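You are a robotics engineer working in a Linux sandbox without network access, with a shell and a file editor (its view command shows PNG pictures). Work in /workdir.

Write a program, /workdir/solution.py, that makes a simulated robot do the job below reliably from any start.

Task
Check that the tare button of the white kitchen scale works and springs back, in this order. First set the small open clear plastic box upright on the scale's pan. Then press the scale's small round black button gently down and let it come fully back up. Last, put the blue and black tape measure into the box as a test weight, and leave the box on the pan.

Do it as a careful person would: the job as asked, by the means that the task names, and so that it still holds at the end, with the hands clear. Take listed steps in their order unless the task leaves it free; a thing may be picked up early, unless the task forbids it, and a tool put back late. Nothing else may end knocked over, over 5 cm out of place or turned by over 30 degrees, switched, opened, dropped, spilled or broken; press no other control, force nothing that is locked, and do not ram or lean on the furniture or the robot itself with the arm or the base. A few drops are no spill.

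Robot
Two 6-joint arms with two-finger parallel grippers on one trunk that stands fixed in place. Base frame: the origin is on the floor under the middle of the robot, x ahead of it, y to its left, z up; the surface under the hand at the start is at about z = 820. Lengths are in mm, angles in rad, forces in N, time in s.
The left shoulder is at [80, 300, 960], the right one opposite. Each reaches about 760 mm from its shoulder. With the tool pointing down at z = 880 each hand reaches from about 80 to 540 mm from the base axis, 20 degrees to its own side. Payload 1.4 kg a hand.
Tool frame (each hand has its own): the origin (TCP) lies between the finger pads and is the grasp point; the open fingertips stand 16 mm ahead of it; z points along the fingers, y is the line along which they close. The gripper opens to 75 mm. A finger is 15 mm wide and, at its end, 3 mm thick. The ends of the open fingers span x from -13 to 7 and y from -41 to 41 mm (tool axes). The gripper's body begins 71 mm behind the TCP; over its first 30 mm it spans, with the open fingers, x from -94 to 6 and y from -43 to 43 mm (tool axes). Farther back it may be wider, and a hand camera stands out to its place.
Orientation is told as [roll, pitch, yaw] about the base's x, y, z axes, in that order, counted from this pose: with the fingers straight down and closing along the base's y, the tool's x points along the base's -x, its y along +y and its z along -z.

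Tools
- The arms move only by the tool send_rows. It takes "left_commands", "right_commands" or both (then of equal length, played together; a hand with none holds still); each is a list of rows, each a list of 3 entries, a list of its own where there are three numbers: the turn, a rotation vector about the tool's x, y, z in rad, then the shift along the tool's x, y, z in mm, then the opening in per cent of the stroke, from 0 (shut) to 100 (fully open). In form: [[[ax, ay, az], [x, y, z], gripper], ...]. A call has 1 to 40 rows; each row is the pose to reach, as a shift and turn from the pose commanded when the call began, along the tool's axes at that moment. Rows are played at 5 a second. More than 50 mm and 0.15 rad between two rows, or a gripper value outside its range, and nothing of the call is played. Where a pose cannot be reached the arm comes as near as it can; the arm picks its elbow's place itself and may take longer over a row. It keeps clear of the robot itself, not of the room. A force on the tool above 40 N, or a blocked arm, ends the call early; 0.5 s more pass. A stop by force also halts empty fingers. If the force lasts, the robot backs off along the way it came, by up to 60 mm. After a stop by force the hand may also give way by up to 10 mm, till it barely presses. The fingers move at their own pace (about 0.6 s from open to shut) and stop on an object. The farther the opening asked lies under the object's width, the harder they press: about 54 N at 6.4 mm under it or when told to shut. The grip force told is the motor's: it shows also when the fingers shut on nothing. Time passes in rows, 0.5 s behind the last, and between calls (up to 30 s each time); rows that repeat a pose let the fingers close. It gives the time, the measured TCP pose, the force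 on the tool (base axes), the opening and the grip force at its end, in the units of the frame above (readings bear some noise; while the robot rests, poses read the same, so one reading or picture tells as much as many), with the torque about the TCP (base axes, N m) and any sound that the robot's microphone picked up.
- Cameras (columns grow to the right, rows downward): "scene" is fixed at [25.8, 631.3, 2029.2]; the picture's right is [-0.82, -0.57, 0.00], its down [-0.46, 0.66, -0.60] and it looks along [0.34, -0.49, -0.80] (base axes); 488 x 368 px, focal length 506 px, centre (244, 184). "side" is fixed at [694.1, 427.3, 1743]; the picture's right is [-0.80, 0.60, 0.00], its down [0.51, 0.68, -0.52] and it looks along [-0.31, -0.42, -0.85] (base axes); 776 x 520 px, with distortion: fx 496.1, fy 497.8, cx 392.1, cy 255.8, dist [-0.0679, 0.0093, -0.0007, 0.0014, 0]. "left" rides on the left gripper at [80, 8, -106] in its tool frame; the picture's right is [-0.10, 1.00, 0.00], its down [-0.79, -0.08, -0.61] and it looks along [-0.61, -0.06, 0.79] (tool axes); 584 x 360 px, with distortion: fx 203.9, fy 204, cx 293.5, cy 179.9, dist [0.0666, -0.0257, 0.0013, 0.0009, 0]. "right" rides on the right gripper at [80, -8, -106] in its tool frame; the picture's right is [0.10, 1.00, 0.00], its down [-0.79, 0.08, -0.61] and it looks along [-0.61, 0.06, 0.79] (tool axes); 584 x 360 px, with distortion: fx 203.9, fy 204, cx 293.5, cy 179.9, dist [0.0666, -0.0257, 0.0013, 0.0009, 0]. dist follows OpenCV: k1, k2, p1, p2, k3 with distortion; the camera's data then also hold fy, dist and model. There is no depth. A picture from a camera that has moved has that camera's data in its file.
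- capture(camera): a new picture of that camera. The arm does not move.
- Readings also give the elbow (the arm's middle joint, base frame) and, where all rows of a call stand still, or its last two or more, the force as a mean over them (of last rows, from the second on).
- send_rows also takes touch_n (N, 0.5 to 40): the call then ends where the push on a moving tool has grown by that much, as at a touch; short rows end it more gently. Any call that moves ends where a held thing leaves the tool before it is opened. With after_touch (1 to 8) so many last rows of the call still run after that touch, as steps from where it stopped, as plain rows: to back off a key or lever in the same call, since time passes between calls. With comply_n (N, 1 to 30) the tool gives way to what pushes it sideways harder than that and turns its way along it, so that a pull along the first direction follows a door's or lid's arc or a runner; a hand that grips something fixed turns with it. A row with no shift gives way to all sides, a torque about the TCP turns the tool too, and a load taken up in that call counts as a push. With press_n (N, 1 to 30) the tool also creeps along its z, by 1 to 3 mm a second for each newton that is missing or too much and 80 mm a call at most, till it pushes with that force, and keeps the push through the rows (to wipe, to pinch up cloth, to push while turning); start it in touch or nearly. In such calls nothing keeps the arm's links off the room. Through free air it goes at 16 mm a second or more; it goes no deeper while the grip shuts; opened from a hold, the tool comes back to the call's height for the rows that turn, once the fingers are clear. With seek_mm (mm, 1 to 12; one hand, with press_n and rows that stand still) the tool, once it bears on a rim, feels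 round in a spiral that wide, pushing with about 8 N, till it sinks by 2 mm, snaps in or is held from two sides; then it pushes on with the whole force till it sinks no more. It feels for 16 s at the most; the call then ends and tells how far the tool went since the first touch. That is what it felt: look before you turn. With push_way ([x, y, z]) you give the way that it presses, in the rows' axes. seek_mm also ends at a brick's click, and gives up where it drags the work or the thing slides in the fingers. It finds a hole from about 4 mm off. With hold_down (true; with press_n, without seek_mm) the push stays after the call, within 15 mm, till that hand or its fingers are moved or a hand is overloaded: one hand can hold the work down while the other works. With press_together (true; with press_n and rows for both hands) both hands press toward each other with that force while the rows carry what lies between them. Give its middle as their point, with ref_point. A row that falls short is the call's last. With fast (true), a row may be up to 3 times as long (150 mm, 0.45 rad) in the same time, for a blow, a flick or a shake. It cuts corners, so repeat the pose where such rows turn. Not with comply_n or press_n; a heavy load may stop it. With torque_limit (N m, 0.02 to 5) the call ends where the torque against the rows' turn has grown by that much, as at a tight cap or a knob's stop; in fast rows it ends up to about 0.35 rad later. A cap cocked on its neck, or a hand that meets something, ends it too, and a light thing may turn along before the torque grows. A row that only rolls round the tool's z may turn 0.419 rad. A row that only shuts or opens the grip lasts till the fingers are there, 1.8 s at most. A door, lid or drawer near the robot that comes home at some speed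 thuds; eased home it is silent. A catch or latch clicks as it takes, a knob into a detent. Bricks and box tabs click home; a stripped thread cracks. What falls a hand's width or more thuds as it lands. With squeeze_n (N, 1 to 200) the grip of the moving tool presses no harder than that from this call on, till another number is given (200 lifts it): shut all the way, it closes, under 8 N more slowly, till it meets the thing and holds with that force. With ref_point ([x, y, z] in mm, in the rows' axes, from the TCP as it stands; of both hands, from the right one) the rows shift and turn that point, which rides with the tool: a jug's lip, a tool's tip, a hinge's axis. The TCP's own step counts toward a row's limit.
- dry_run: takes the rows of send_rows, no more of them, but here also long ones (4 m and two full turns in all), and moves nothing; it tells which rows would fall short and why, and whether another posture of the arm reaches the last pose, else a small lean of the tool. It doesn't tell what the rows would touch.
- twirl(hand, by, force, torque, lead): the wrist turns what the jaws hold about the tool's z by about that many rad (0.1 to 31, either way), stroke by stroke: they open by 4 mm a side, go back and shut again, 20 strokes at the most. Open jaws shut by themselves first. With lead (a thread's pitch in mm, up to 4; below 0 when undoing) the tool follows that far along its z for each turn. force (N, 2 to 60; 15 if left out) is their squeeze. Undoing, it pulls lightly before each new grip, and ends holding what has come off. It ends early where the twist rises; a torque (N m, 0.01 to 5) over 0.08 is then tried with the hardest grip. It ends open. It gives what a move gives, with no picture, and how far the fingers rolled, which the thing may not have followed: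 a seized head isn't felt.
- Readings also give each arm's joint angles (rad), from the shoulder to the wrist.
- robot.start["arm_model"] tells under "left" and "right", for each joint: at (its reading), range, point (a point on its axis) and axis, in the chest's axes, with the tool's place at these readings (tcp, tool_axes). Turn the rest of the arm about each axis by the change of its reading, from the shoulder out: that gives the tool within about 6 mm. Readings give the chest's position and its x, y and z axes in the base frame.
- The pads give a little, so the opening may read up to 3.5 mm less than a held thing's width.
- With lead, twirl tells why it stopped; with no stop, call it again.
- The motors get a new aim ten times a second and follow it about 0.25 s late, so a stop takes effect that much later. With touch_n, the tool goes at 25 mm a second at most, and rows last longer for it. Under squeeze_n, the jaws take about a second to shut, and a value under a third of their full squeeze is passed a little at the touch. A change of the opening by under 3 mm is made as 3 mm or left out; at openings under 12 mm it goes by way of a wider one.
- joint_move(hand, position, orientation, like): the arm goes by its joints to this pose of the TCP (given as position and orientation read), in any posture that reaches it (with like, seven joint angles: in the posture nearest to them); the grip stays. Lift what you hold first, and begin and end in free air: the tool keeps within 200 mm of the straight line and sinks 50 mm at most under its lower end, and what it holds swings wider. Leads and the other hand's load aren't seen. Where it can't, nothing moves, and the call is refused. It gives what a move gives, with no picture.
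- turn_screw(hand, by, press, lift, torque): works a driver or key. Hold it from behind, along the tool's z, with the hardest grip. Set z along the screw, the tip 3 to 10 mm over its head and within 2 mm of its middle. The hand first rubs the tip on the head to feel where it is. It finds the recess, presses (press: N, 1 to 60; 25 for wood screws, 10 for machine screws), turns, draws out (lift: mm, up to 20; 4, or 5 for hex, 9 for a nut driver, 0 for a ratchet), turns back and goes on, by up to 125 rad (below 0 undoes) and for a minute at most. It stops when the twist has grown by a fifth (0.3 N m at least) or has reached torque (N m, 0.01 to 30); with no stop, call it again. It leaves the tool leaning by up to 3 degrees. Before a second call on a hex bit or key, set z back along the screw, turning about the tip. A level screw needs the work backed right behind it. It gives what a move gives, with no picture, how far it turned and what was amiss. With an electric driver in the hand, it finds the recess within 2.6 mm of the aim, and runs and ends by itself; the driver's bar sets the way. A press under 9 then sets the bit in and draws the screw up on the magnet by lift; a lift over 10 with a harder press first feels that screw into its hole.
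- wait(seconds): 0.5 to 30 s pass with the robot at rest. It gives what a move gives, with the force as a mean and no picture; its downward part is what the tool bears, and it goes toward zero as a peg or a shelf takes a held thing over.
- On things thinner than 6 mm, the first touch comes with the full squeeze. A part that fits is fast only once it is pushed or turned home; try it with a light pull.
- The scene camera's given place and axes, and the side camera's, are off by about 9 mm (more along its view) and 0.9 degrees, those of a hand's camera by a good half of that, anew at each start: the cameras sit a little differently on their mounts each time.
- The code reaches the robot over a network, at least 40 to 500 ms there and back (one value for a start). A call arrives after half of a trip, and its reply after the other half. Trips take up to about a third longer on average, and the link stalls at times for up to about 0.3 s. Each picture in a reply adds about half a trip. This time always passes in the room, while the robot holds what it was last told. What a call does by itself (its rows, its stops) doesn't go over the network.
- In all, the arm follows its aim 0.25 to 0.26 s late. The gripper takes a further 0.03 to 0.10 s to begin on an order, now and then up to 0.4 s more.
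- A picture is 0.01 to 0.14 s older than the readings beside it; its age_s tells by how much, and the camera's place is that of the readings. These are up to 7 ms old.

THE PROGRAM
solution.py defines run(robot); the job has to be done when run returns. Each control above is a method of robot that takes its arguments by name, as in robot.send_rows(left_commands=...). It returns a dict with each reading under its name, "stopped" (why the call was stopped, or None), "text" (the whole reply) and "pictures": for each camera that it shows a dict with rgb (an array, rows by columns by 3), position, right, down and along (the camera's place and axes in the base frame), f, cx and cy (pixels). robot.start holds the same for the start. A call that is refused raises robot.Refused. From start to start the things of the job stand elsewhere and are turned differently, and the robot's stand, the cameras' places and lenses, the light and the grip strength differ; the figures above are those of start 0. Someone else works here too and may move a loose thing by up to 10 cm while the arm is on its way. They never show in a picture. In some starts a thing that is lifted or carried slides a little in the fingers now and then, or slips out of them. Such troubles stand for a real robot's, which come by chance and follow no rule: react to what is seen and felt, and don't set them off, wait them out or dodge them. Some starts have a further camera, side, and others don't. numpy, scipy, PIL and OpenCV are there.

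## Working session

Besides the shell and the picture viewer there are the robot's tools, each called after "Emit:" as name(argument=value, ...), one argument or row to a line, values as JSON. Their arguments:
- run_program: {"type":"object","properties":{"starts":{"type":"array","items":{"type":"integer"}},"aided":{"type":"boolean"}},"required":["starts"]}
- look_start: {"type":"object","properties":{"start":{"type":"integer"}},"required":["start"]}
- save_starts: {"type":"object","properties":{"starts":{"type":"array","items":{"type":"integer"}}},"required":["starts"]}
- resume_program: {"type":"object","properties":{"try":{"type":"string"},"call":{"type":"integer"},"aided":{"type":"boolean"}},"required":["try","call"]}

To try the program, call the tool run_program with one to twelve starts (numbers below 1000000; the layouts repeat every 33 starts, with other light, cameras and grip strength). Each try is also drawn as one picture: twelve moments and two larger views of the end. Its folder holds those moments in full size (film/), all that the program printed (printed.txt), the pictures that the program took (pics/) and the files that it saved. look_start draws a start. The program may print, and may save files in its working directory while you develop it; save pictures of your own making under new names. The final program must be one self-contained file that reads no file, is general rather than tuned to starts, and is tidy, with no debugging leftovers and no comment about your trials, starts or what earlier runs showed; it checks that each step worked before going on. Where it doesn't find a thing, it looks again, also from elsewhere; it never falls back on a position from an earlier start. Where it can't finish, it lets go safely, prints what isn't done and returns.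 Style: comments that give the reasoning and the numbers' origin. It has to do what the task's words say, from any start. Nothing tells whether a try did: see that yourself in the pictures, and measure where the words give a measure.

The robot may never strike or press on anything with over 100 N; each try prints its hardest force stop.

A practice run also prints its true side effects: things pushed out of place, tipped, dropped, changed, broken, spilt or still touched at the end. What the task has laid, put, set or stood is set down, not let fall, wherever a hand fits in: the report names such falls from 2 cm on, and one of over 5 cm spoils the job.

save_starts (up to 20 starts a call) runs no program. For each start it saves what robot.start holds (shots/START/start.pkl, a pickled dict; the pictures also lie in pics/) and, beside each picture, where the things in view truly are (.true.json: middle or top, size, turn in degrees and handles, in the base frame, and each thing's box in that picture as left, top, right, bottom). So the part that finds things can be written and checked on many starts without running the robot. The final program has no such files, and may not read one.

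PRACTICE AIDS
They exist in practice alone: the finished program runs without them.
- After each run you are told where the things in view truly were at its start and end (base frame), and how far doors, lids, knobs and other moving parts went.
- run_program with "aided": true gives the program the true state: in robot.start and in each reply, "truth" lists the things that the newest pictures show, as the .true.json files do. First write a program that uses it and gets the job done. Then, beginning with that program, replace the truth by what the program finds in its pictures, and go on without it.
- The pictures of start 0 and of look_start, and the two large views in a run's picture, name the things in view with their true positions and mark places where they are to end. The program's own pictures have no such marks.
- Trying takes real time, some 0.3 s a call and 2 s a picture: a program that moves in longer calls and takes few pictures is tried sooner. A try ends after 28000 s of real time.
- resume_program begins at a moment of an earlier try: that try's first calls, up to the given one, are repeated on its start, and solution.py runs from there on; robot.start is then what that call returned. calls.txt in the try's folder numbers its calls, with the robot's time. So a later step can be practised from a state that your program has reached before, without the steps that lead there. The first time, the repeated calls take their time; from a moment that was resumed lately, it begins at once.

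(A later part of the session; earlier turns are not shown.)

View /workdir/runs/040_start534/film.png

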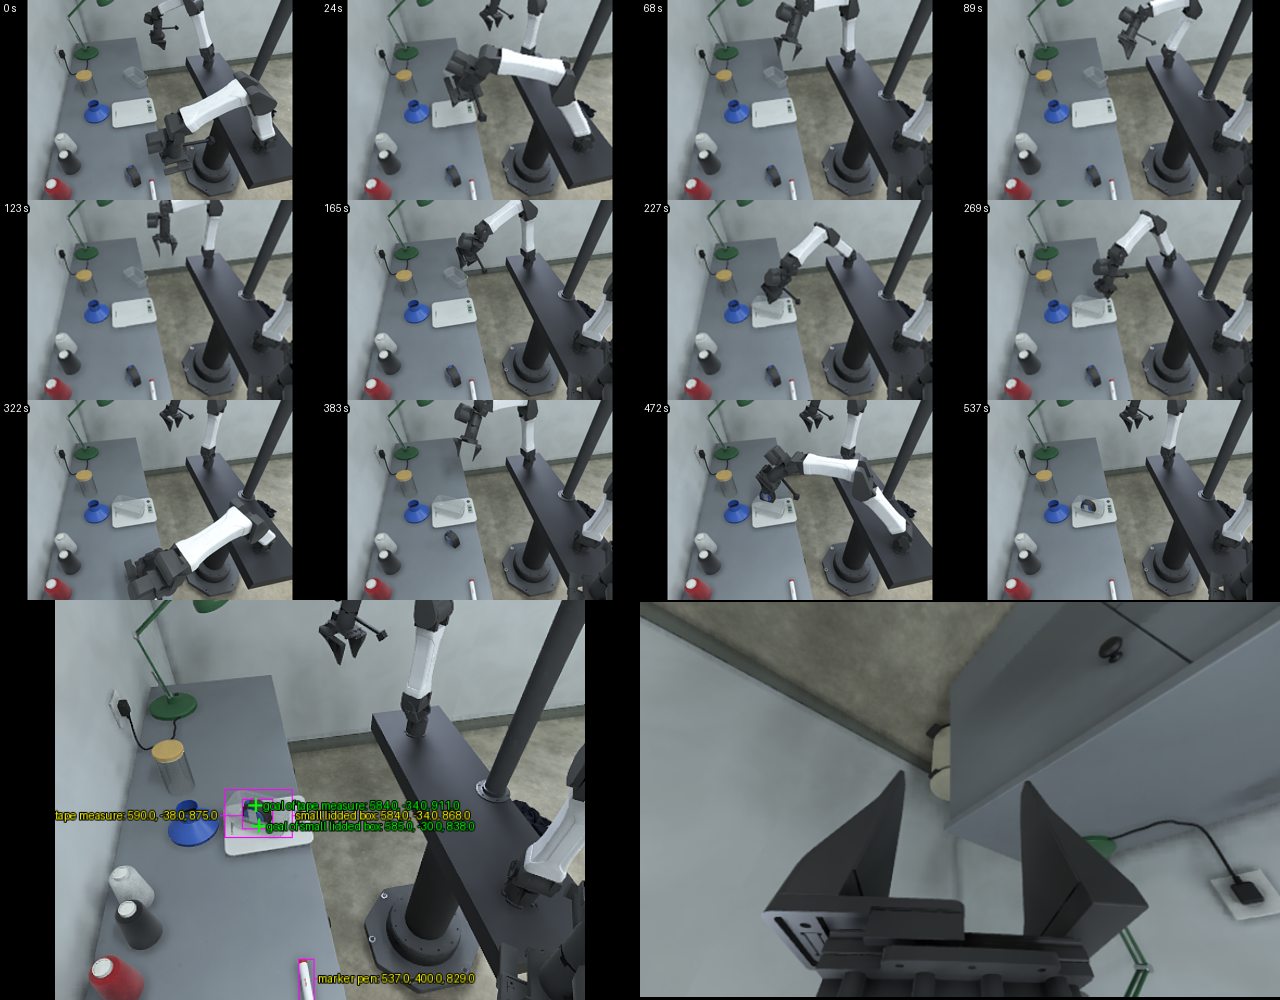

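Emit:
run_program(
  starts=[536,537,538,539,540,541,542,543,545,546,547],
)

```text
start 536: the program ran to its end; ended at 405 s after 180 calls; force stops 0; side effects: none; picture: runs/042_start536/film.png
truly, at the start (base frame, mm): small lidded box middle [581.0, -177.0, 850.0], turned 89.0 degrees; kitchen scale pan top [568.0, 75.0, 838.0], turned -90.0 degrees; kitchen scale tare button middle [464.0, 20.0, 839.0], slid to -0.0 (shut 0.0, open 2.0); tape measure middle [507.0, 330.0, 853.0], turned 70.0 degrees; marker pen middle [520.0, 505.0, 829.0], turned 90.0 degrees; kitchen scale middle [550.0, 75.0, 829.0], turned -90.0 degrees; top packing chest drawer middle [585.0, -50.0, 644.0], slid to 0.0 (shut 0.0, open 368.0); thread cone middle [795.0, 265.0, 879.0], turned 90.0 degrees; glass storage jar middle [780.0, -125.0, 886.0], turned 90.0 degrees; thread cone middle [795.0, 455.0, 879.0], turned 90.0 degrees; thread cone middle [820.0, 370.0, 879.0], turned 90.0 degrees; lid middle [780.0, -125.0, 954.0], turned 90.0 degrees; wide funnel middle [740.0, 35.0, 857.0], turned 90.0 degrees; thread cone middle [820.0, 180.0, 879.0], turned 90.0 degrees; desk lamp cord middle [829.0, -427.0, 848.0]
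truly, at the end (base frame, mm): small lidded box middle [570.0, 75.0, 868.0], turned 29.0 degrees; kitchen scale pan top [568.0, 75.0, 838.0], turned -90.0 degrees; kitchen scale tare button middle [464.0, 20.0, 839.0], slid to -0.0 (shut 0.0, open 2.0); tape measure middle [570.0, 75.0, 875.0], turned 28.0 degrees; marker pen middle [520.0, 505.0, 829.0], turned 90.0 degrees
truly, parts that move: kitchen scale tare button slides from 0 (shut) to 2 (open) mm: -0 at the start, -0 to 2 on the way, -0 at the end; top packing chest drawer slides from 0 (shut) to 368 (open) mm: 0 at the start, 0 to 0 on the way, 0 at the end; left packing chest door turns from 0 (shut) to 108 (open) degrees: 0 at the start, 0 to 0 on the way, 0 at the end
The tare button sprang back, and the display shows zero.
Done: the box is on the pan, tared, with the tape measure in it.

start 537: the program ran to its end; ended at 425 s after 181 calls; force stops 0; side effects: none; picture: runs/042_start537/film.png
truly, at the start (base frame, mm): small lidded box middle [589.0, -241.0, 850.0], turned 154.0 degrees; kitchen scale pan top [601.0, 70.0, 838.0], turned -90.0 degrees; kitchen scale tare button middle [497.0, 15.0, 839.0], slid to -0.0 (shut 0.0, open 2.0); tape measure middle [470.0, 340.0, 853.0], turned -108.0 degrees; marker pen middle [553.0, 500.0, 829.0], turned 90.0 degrees; kitchen scale middle [583.0, 70.0, 829.0], turned -90.0 degrees; thread cone middle [795.0, 315.0, 879.0], turned 90.0 degrees; thread cone middle [820.0, 230.0, 879.0], turned 90.0 degrees; top packing chest drawer middle [585.0, 0.0, 644.0], slid to 0.0 (shut 0.0, open 368.0); thread cone middle [820.0, 420.0, 879.0], turned 90.0 degrees; desk lamp cord middle [829.0, -377.0, 848.0]; thread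 cone middle [795.0, 505.0, 879.0], turned 90.0 degrees
truly, at the end (base frame, mm): small lidded box middle [601.0, 73.0, 868.0], turned 175.0 degrees; kitchen scale pan top [601.0, 70.0, 838.0], turned -90.0 degrees; kitchen scale tare button middle [497.0, 15.0, 839.0], slid to -0.0 (shut 0.0, open 2.0); tape measure middle [601.0, 70.0, 875.0], turned 176.0 degrees
truly, parts that move: kitchen scale tare button slides from 0 (shut) to 2 (open) mm: -0 at the start, -0 to 2 on the way, -0 at the end; top packing chest drawer slides from 0 (shut) to 368 (open) mm: 0 at the start, 0 to 0 on the way, 0 at the end
The tare button sprang back, and the display shows zero.
Done: the box is on the pan, tared, with the tape measure in it.

start 538: the program ran to its end; ended at 375 s after 172 calls; force stops 0; side effects: none; picture: runs/042_start538/film.png
truly, at the start (base frame, mm): small lidded box middle [527.0, -269.0, 850.0], turned 18.0 degrees; kitchen scale pan top [568.0, -64.0, 838.0], turned -90.0 degrees; kitchen scale tare button middle [464.0, -119.0, 839.0], slid to -0.0 (shut 0.0, open 2.0); tape measure middle [503.0, 148.0, 853.0], turned -56.0 degrees; marker pen middle [520.0, 366.0, 829.0], turned 90.0 degrees; kitchen scale middle [550.0, -64.0, 829.0], turned -90.0 degrees; top packing chest drawer middle [585.0, -100.0, 644.0], slid to 0.0 (shut 0.0, open 368.0); glass storage jar middle [780.0, -264.0, 886.0], turned 90.0 degrees; lid middle [780.0, -264.0, 954.0], turned 90.0 degrees; wide funnel middle [740.0, -104.0, 857.0], turned 90.0 degrees; thread cone middle [795.0, 215.0, 879.0], turned 90.0 degrees; thread cone middle [795.0, 405.0, 879.0], turned 90.0 degrees; thread cone middle [820.0, 320.0, 879.0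], turned 90.0 degrees
truly, at the end (base frame, mm): small lidded box middle [571.0, -67.0, 868.0], turned -30.0 degrees; kitchen scale pan top [568.0, -64.0, 838.0], turned -90.0 degrees; kitchen scale tare button middle [464.0, -119.0, 839.0], slid to -0.0 (shut 0.0, open 2.0); tape measure middle [573.0, -71.0, 875.0], turned -31.0 degrees; marker pen middle [520.0, 366.0, 829.0], turned 90.0 degrees
truly, parts that move: kitchen scale tare button slides from 0 (shut) to 2 (open) mm: -0 at the start, -0 to 2 on the way, -0 at the end; top packing chest drawer slides from 0 (shut) to 368 (open) mm: 0 at the start, 0 to 0 on the way, 0 at the end
The tare button sprang back, and the display shows zero.
Done: the box is on the pan, tared, with the tape measure in it.

start 539: the program ran to its end; ended at 386 s after 179 calls; force stops 0; side effects: none; picture: runs/042_start539/film.png
truly, at the start (base frame, mm): small lidded box middle [444.0, -190.0, 850.0], turned 5.0 degrees; kitchen scale pan top [518.0, 126.0, 838.0], turned -90.0 degrees; kitchen scale tare button middle [414.0, 71.0, 839.0], slid to -0.0 (shut 0.0, open 2.0); tape measure middle [628.0, 270.0, 853.0], turned -26.0 degrees; kitchen scale middle [500.0, 126.0, 829.0], turned -90.0 degrees; marker pen middle [470.0, 556.0, 829.0], turned 90.0 degrees; thread cone middle [745.0, 315.0, 879.0], turned 90.0 degrees; wide funnel middle [690.0, 86.0, 857.0], turned 90.0 degrees; thread cone middle [770.0, 230.0, 879.0], turned 90.0 degrees; thread cone middle [770.0, 420.0, 879.0], turned 90.0 degrees; desk lamp cord middle [779.0, -377.0, 848.0]; glass storage jar middle [730.0, -74.0, 886.0], turned 90.0 degrees; thread cone middle [745.0, 505.0, 879.0], turned 90.0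 degrees; top packing chest drawer middle [535.0, 0.0, 644.0], slid to 0.0 (shut 0.0, open 368.0); lid middle [730.0, -74.0, 954.0], turned 90.0 degrees; desk lamp middle [651.0, -610.0, 1048.0], turned -70.0 degrees
truly, at the end (base frame, mm): small lidded box middle [518.0, 128.0, 868.0], turned 9.0 degrees; kitchen scale pan top [518.0, 126.0, 838.0], turned -90.0 degrees; kitchen scale tare button middle [414.0, 71.0, 839.0], slid to -0.0 (shut 0.0, open 2.0); tape measure middle [517.0, 131.0, 875.0], turned 8.0 degrees; marker pen middle [470.0, 556.0, 829.0], turned 90.0 degrees
truly, parts that move: kitchen scale tare button slides from 0 (shut) to 2 (open) mm: -0 at the start, -0 to 2 on the way, -0 at the end; top packing chest drawer slides from 0 (shut) to 368 (open) mm: 0 at the start, 0 to 0 on the way, 0 at the end
The tare button sprang back, and the display shows zero.
Done: the box is on the pan, tared, with the tape measure in it.

start 540: the program ran to its end; ended at 397 s after 176 calls; force stops 0; side effects: none; picture: runs/042_start540/film.png
truly, at the start (base frame, mm): small lidded box middle [448.0, -207.0, 850.0], turned 86.0 degrees; kitchen scale pan top [518.0, 20.0, 838.0], turned -90.0 degrees; kitchen scale tare button middle [414.0, -35.0, 839.0], slid to -0.0 (shut 0.0, open 2.0); tape measure middle [548.0, 351.0, 853.0], turned -3.0 degrees; marker pen middle [470.0, 450.0, 829.0], turned 90.0 degrees; kitchen scale middle [500.0, 20.0, 829.0], turned -90.0 degrees; thread cone middle [745.0, 315.0, 879.0], turned 90.0 degrees; thread cone middle [770.0, 230.0, 879.0], turned 90.0 degrees; thread cone middle [770.0, 420.0, 879.0], turned 90.0 degrees; thread cone middle [745.0, 505.0, 879.0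], turned 90.0 degrees; top packing chest drawer middle [535.0, 0.0, 644.0], slid to 0.0 (shut 0.0, open 368.0); wide funnel middle [690.0, -20.0, 857.0], turned 90.0 degrees; glass storage jar middle [730.0, -180.0, 886.0], turned 90.0 degrees; lid middle [730.0, -180.0, 954.0], turned 90.0 degrees
truly, at the end (base frame, mm): small lidded box middle [518.0, 24.0, 868.0], turned 110.0 degrees; kitchen scale pan top [518.0, 20.0, 838.0], turned -90.0 degrees; kitchen scale tare button middle [414.0, -35.0, 839.0], slid to -0.0 (shut 0.0, open 2.0); tape measure middle [513.0, 26.0, 875.0], turned -69.0 degrees; marker pen middle [470.0, 450.0, 829.0], turned 90.0 degrees
truly, parts that move: kitchen scale tare button slides from 0 (shut) to 2 (open) mm: -0 at the start, -0 to 2 on the way, -0 at the end; top packing chest drawer slides from 0 (shut) to 368 (open) mm: 0 at the start, 0 to 0 on the way, 0 at the end
The tare button sprang back, and the display shows zero.
Done: the box is on the pan, tared, with the tape measure in it.

start 541: the program ran to its end; ended at 436 s after 195 calls; force stops 0; side effects: none; picture: runs/042_start541/film.png
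truly, at the start (base frame, mm): small lidded box middle [612.0, -353.0, 850.0], turned -2.0 degrees; kitchen scale pan top [568.0, -97.0, 838.0], turned -90.0 degrees; kitchen scale tare button middle [464.0, -152.0, 839.0], slid to -0.0 (shut 0.0, open 2.0); tape measure middle [495.0, 182.0, 853.0], turned 95.0 degrees; marker pen middle [520.0, 333.0, 829.0], turned 90.0 degrees; thread cone middle [795.0, 215.0, 879.0], turned 90.0 degrees; thread cone middle [795.0, 405.0, 879.0], turned 90.0 degrees; thread cone middle [820.0, 320.0, 879.0], turned 90.0 degrees; kitchen scale middle [550.0, -97.0, 829.0], turned -90.0 degrees
truly, at the end (base frame, mm): small lidded box middle [569.0, -97.0, 868.0], turned -40.0 degrees; kitchen scale pan top [568.0, -97.0, 838.0], turned -90.0 degrees; kitchen scale tare button middle [464.0, -152.0, 839.0], slid to -0.0 (shut 0.0, open 2.0); tape measure middle [576.0, -100.0, 875.0], turned 140.0 degrees; marker pen middle [520.0, 333.0, 829.0], turned 90.0 degrees
truly, parts that move: kitchen scale tare button slides from 0 (shut) to 2 (open) mm: -0 at the start, -0 to 2 on the way, -0 at the end; top packing chest drawer slides from 0 (shut) to 368 (open) mm: 0 at the start, 0 to 0 on the way, 0 at the end; desk lamp switch slides from 0 (shut) to 2 (open) mm: -0 at the start, -0 to -0 on the way, -0 at the end
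The tare button sprang back, and the display shows zero.
Looking again, because the tape seems to have been moved.
Done: the box is on the pan, tared, with the tape measure in it.

start 542: the program ran to its end; ended at 427 s after 184 calls; force stops 0; side effects: none; picture: runs/042_start542/film.png
truly, at the start (base frame, mm): small lidded box middle [635.0, -310.0, 850.0], turned 152.0 degrees; kitchen scale pan top [568.0, -67.0, 838.0], turned -90.0 degrees; kitchen scale tare button middle [464.0, -122.0, 839.0], slid to -0.0 (shut 0.0, open 2.0); tape measure middle [552.0, 79.0, 853.0], turned -88.0 degrees; marker pen middle [520.0, 363.0, 829.0], turned 90.0 degrees; kitchen scale middle [550.0, -67.0, 829.0], turned -90.0 degrees; glass storage jar middle [780.0, -267.0, 886.0], turned 90.0 degrees; lid middle [780.0, -267.0, 954.0], turned 90.0 degrees; wide funnel middle [740.0, -107.0, 857.0], turned 90.0 degrees; top packing chest drawer middle [585.0, -50.0, 644.0], slid to 0.0 (shut 0.0, open 368.0); thread cone middle [795.0, 265.0, 879.0], turned 90.0 degrees; thread cone middle [795.0, 455.0, 879.0], turned 90.0 degrees; thread cone middle [820.0, 370.0, 879.0], turned 90.0 degrees; thread cone middle [820.0, 180.0, 879.0], turned 90.0 degrees; desk lamp cord middle [829.0, -427.0, 848.0]
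truly, at the end (base frame, mm): small lidded box middle [570.0, -65.0, 868.0], turned 130.0 degrees; kitchen scale pan top [568.0, -67.0, 838.0], turned -90.0 degrees; kitchen scale tare button middle [464.0, -122.0, 839.0], slid to -0.0 (shut 0.0, open 2.0); tape measure middle [570.0, -66.0, 875.0], turned -50.0 degrees; marker pen middle [520.0, 363.0, 829.0], turned 90.0 degrees
truly, parts that move: kitchen scale tare button slides from 0 (shut) to 2 (open) mm: -0 at the start, -0 to 2 on the way, -0 at the end; top packing chest drawer slides from 0 (shut) to 368 (open) mm: 0 at the start, 0 to 0 on the way, 0 at the end; desk lamp switch slides from 0 (shut) to 2 (open) mm: -0 at the start, -0 to -0 on the way, -0 at the end
Looking again, because the box seems to have been moved.
The tare button sprang back, and the display shows zero.
Done: the box is on the pan, tared, with the tape measure in it.

start 543: the program ran to its end; ended at 441 s after 199 calls; force stops 0; side effects: none; picture: runs/042_start543/film.png
truly, at the start (base frame, mm): small lidded box middle [546.0, -202.0, 850.0], turned 30.0 degrees; kitchen scale pan top [518.0, 82.0, 838.0], turned -90.0 degrees; kitchen scale tare button middle [414.0, 27.0, 839.0], slid to -0.0 (shut 0.0, open 2.0); tape measure middle [404.0, 279.0, 853.0], turned -89.0 degrees; marker pen middle [470.0, 512.0, 829.0], turned 90.0 degrees; kitchen scale middle [500.0, 82.0, 829.0], turned -90.0 degrees; top packing chest drawer middle [535.0, -50.0, 644.0], slid to 0.0 (shut 0.0, open 368.0); glass storage jar middle [730.0, -118.0, 886.0], turned 90.0 degrees; lid middle [730.0, -118.0, 954.0], turned 90.0 degrees; desk lamp cord middle [779.0, -427.0, 848.0]; thread cone middle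 [745.0, 265.0, 879.0], turned 90.0 degrees; desk lamp plug middle [838.0, -380.0, 980.0], turned -90.0 degrees
truly, at the end (base frame, mm): small lidded box middle [529.0, 79.0, 868.0], turned -21.0 degrees; kitchen scale pan top [518.0, 82.0, 838.0], turned -90.0 degrees; kitchen scale tare button middle [414.0, 27.0, 839.0], slid to -0.0 (shut 0.0, open 2.0); tape measure middle [530.0, 82.0, 875.0], turned -21.0 degrees; marker pen middle [470.0, 512.0, 829.0], turned 90.0 degrees
truly, parts that move: kitchen scale tare button slides from 0 (shut) to 2 (open) mm: -0 at the start, -0 to 2 on the way, -0 at the end; top packing chest drawer slides from 0 (shut) to 368 (open) mm: 0 at the start, 0 to 0 on the way, 0 at the end
Looking again, because the box seems to have been moved.
The tare button sprang back, and the display shows zero.
Done: the box is on the pan, tared, with the tape measure in it.

start 545: the program ran to its end; ended at 391 s after 182 calls; force stops 0; side effects: none; picture: runs/042_start545/film.png
truly, at the start (base frame, mm): small lidded box middle [659.0, -429.0, 850.0], turned -38.0 degrees; kitchen scale pan top [618.0, -149.0, 838.0], turned -90.0 degrees; kitchen scale tare button middle [514.0, -204.0, 839.0], slid to -0.0 (shut 0.0, open 2.0); tape measure middle [641.0, 38.0, 853.0], turned 61.0 degrees; marker pen middle [570.0, 281.0, 829.0], turned 90.0 degrees
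truly, at the end (base frame, mm): small lidded box middle [616.0, -146.0, 868.0], turned 20.0 degrees; kitchen scale pan top [618.0, -149.0, 838.0], turned -90.0 degrees; kitchen scale tare button middle [514.0, -204.0, 839.0], slid to -0.0 (shut 0.0, open 2.0); tape measure middle [619.0, -146.0, 875.0], turned 20.0 degrees
truly, parts that move: kitchen scale tare button slides from 0 (shut) to 2 (open) mm: -0 at the start, -0 to 2 on the way, -0 at the end; top packing chest drawer slides from 0 (shut) to 368 (open) mm: 0 at the start, 0 to 0 on the way, 0 at the end; desk lamp switch slides from 0 (shut) to 2 (open) mm: -0 at the start, -0 to -0 on the way, -0 at the end
The tare button sprang back, and the display shows zero.
Done: the box is on the pan, tared, with the tape measure in it.

start 546: the program ran to its end; ended at 624 s after 288 calls; force stops 0; side effects: none; picture: runs/042_start546/film.png
truly, at the start (base frame, mm): small lidded box middle [546.0, -209.0, 850.0], turned 23.0 degrees; kitchen scale pan top [518.0, 40.0, 838.0], turned -90.0 degrees; kitchen scale tare button middle [414.0, -15.0, 839.0], slid to -0.0 (shut 0.0, open 2.0); tape measure middle [470.0, 278.0, 853.0], turned 103.0 degrees; marker pen middle [470.0, 470.0, 829.0], turned 90.0 degrees; kitchen scale middle [500.0, 40.0, 829.0], turned -90.0 degrees; top packing chest drawer middle [535.0, -100.0, 644.0], slid to 0.0 (shut 0.0, open 368.0); thread cone middle [745.0, 215.0, 879.0], turned 90.0 degrees; thread cone middle [745.0, 405.0, 879.0], turned 90.0 degrees; glass storage jar middle [730.0, -160.0, 886.0], turned 90.0 degrees; lid middle [730.0, -160.0, 954.0], turned 90.0 degrees; thread cone middle [770.0, 320.0, 879.0], turned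 90.0 degrees; thread cone middle [770.0, 130.0, 879.0], turned 90.0 degrees; desk lamp cord middle [779.0, -477.0, 848.0]; wide funnel middle [690.0, 0.0, 857.0], turned 90.0 degrees
truly, at the end (base frame, mm): small lidded box middle [515.0, 41.0, 868.0], turned -51.0 degrees; kitchen scale pan top [518.0, 40.0, 838.0], turned -90.0 degrees; kitchen scale tare button middle [414.0, -15.0, 839.0], slid to -0.0 (shut 0.0, open 2.0); tape measure middle [517.0, 39.0, 858.0], turned 129.0 degrees; marker pen middle [470.0, 470.0, 829.0], turned 90.0 degrees
truly, parts that move: kitchen scale tare button slides from 0 (shut) to 2 (open) mm: -0 at the start, -0 to 2 on the way, -0 at the end; top packing chest drawer slides from 0 (shut) to 368 (open) mm: 0 at the start, 0 to 0 on the way, 0 at the end; left packing chest door turns from 0 (shut) to 108 (open) degrees: 0 at the start, 0 to 0 on the way, 0 at the end
Looking again, because the box seems to have been moved.
The tare button sprang back, and the display shows zero.
Looking again, because the left arm stopped: stopped in row 5 (left hand): the held thing left the tool; the commanded pose is now the measured one.
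Looking again, because the left arm stopped: stopped in row 7 (left hand): the held thing left the tool; the commanded pose is now the measured one.
Done: the box is on the pan, tared, with the tape measure in it.

start 547: the program ran to its end; ended at 439 s after 198 calls; force stops 0; side effects: none; picture: runs/042_start547/film.png
truly, at the start (base frame, mm): small lidded box middle [600.0, -365.0, 850.0], turned 143.0 degrees; kitchen scale pan top [568.0, -90.0, 838.0], turned -90.0 degrees; kitchen scale tare button middle [464.0, -145.0, 839.0], slid to -0.0 (shut 0.0, open 2.0); tape measure middle [564.0, 170.0, 853.0], turned -8.0 degrees; marker pen middle [520.0, 340.0, 829.0], turned 90.0 degrees; thread cone middle [795.0, 265.0, 879.0], turned 90.0 degrees; kitchen scale middle [550.0, -90.0, 829.0], turned -90.0 degrees; thread cone middle [795.0, 455.0, 879.0], turned 90.0 degrees; thread cone middle [820.0, 370.0, 879.0], turned 90.0 degrees; thread cone middle [820.0, 180.0, 879.0], turned 90.0 degrees
truly, at the end (base frame, mm): small lidded box middle [570.0, -86.0, 868.0], turned 140.0 degrees; kitchen scale tare button middle [464.0, -145.0, 839.0], slid to -0.0 (shut 0.0, open 2.0); tape measure middle [577.0, -89.0, 875.0], turned -39.0 degrees; marker pen middle [520.0, 340.0, 829.0], turned 90.0 degrees
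truly, parts that move: kitchen scale tare button slides from 0 (shut) to 2 (open) mm: -0 at the start, -0 to 2 on the way, -0 at the end; top packing chest drawer slides from 0 (shut) to 368 (open) mm: 0 at the start, 0 to 0 on the way, 0 at the end; desk lamp switch slides from 0 (shut) to 2 (open) mm: -0 at the start, -0 to -0 on the way, -0 at the end; right packing chest door turns from 0 (shut) to 108 (open) degrees: 0 at the start, 0 to 0 on the way, 0 at the end
Looking again, because the box seems to have been moved.
The tare button sprang back, and the display shows zero.
Done: the box is on the pan, tared, with the tape measure in it.
```

View /workdir/runs/042_start546/film.png

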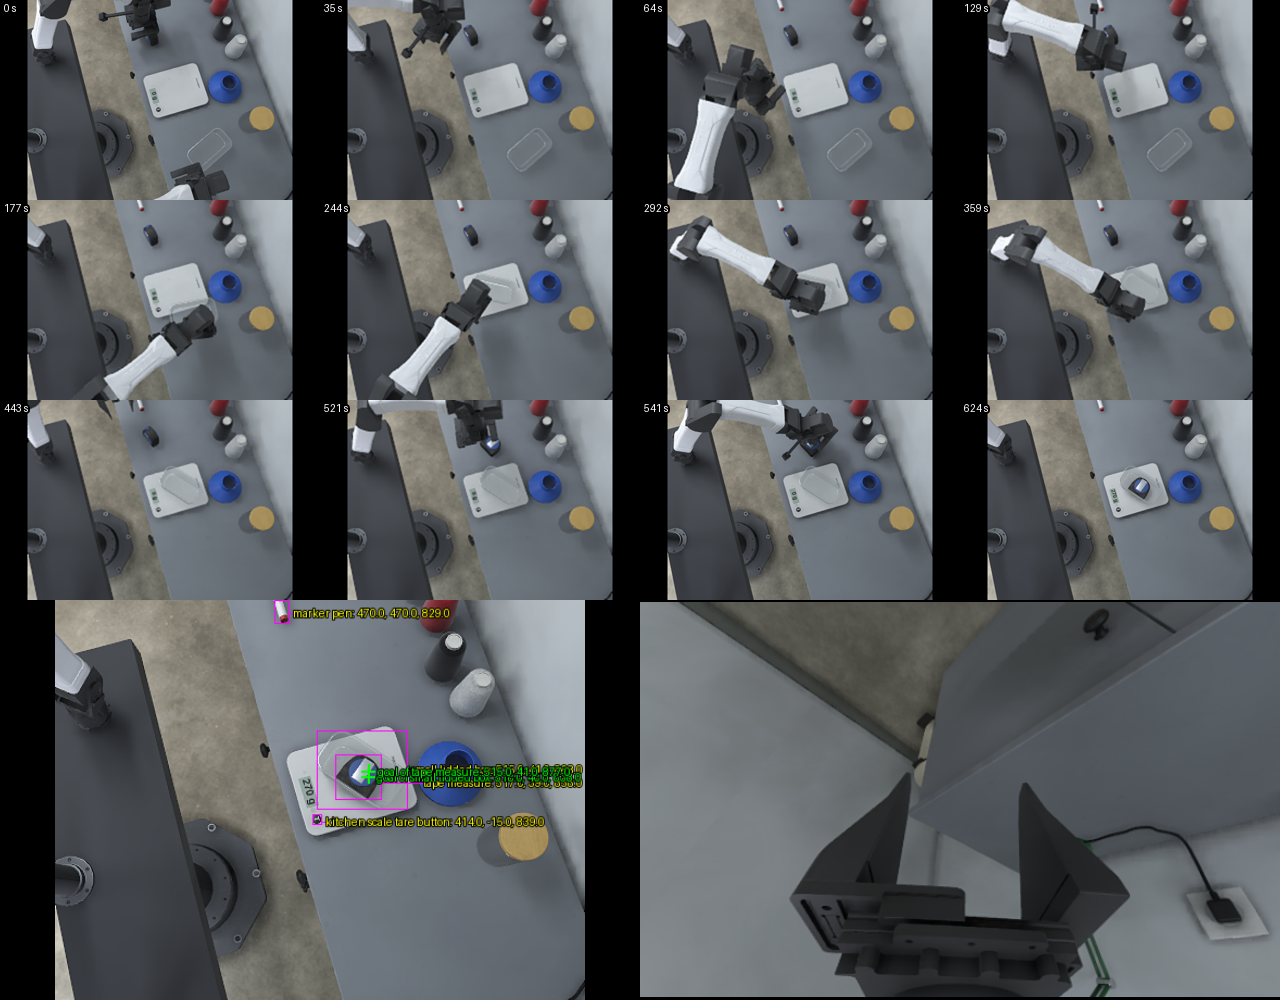

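```bash
cd /workdir; python - <<'EOF'
import cv2,glob,numpy as np
runs=sorted(glob.glob('runs/039_*')+glob.glob('runs/040_*')+glob.glob('runs/042_*'),key=lambda r:int(r.split('start')[1]))
tiles=[]
for r in runs:
    im=cv2.imread(sorted(glob.glob(r+'/film/*.png'))[-1])[:,55:585]
    im=cv2.resize(im,(318,240),interpolation=cv2.INTER_AREA)
    cv2.putText(im,r.split('start')[1],(4,18),0,0.6,(0,255,255),2); tiles.append(im)
print(len(tiles))
while len(tiles)%6: tiles.append(np.zeros_like(tiles[0]))
cv2.imwrite('dev/z.png',np.vstack([np.hstack(tiles[i:i+6]) for i in range(0,len(tiles),6)]))
EOF
for r in runs/039_* runs/040_* runs/042_*; do cmp -s $r/solution.py solution.py || echo "differs $r"; done; cat runs/039_*/printed.txt runs/040_*/printed.txt runs/042_*/printed.txt | cut -c1-70 | sort | uniq -c; cmp solution.py dev/solution_v7.py && echo final
```

```text
31
     31 Done: the box is on the pan, tared, with the tape measure in it.
     10 Looking again, because the box seems to have been moved.
      2 Looking again, because the left arm stopped: stopped in row 5 (left ha
      1 Looking again, because the left arm stopped: stopped in row 7 (left ha
      1 Looking again, because the tape seems to have been moved.
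     31 The tare button sprang back, and the display shows zero.
final
```

View /workdir/dev/z.png

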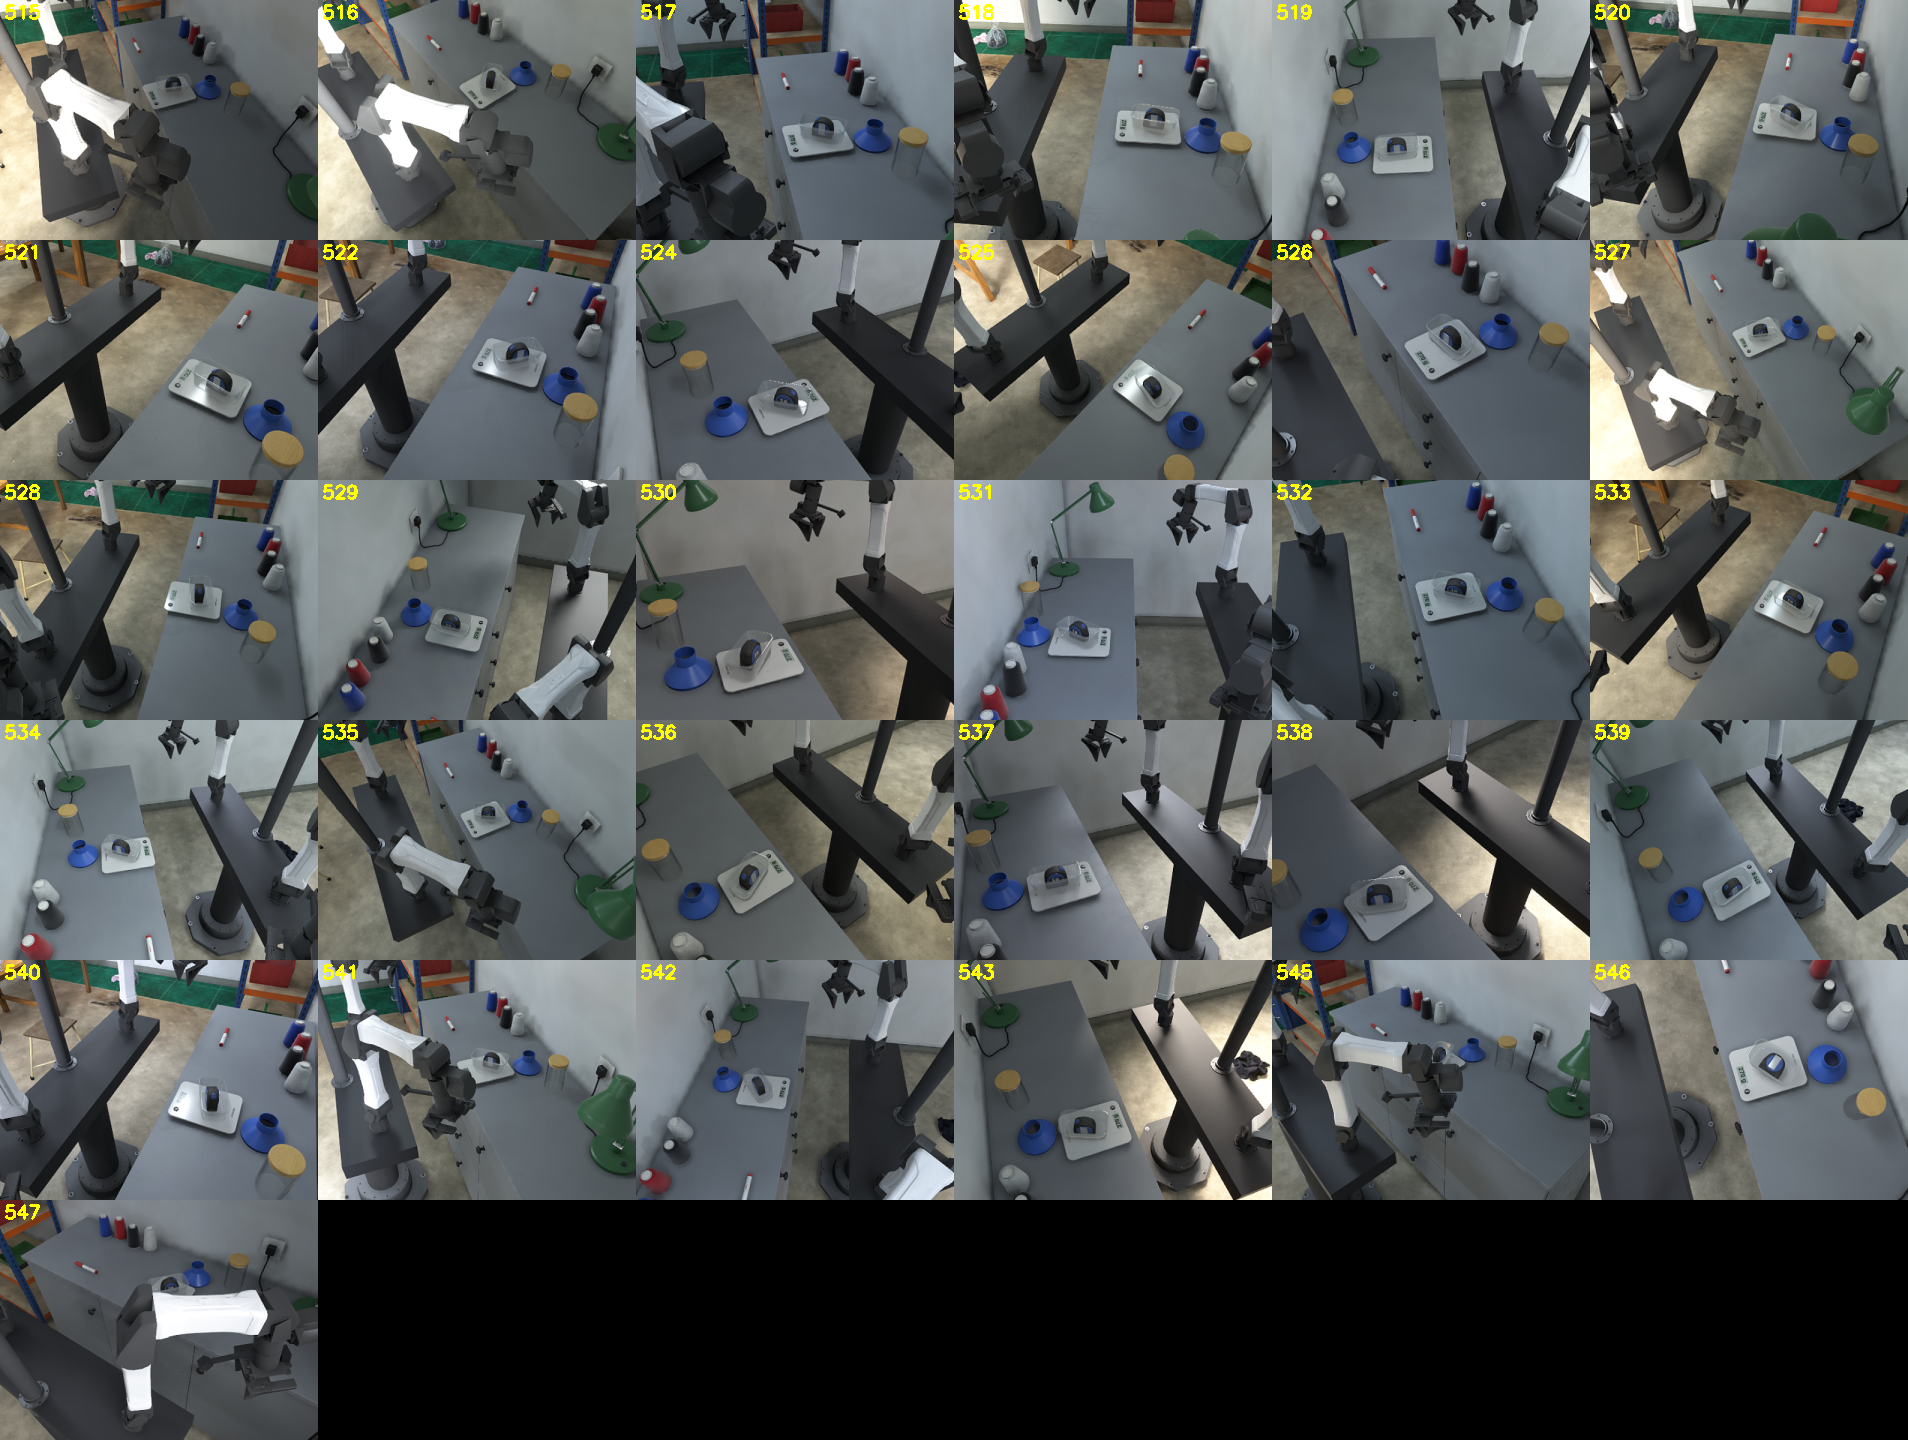

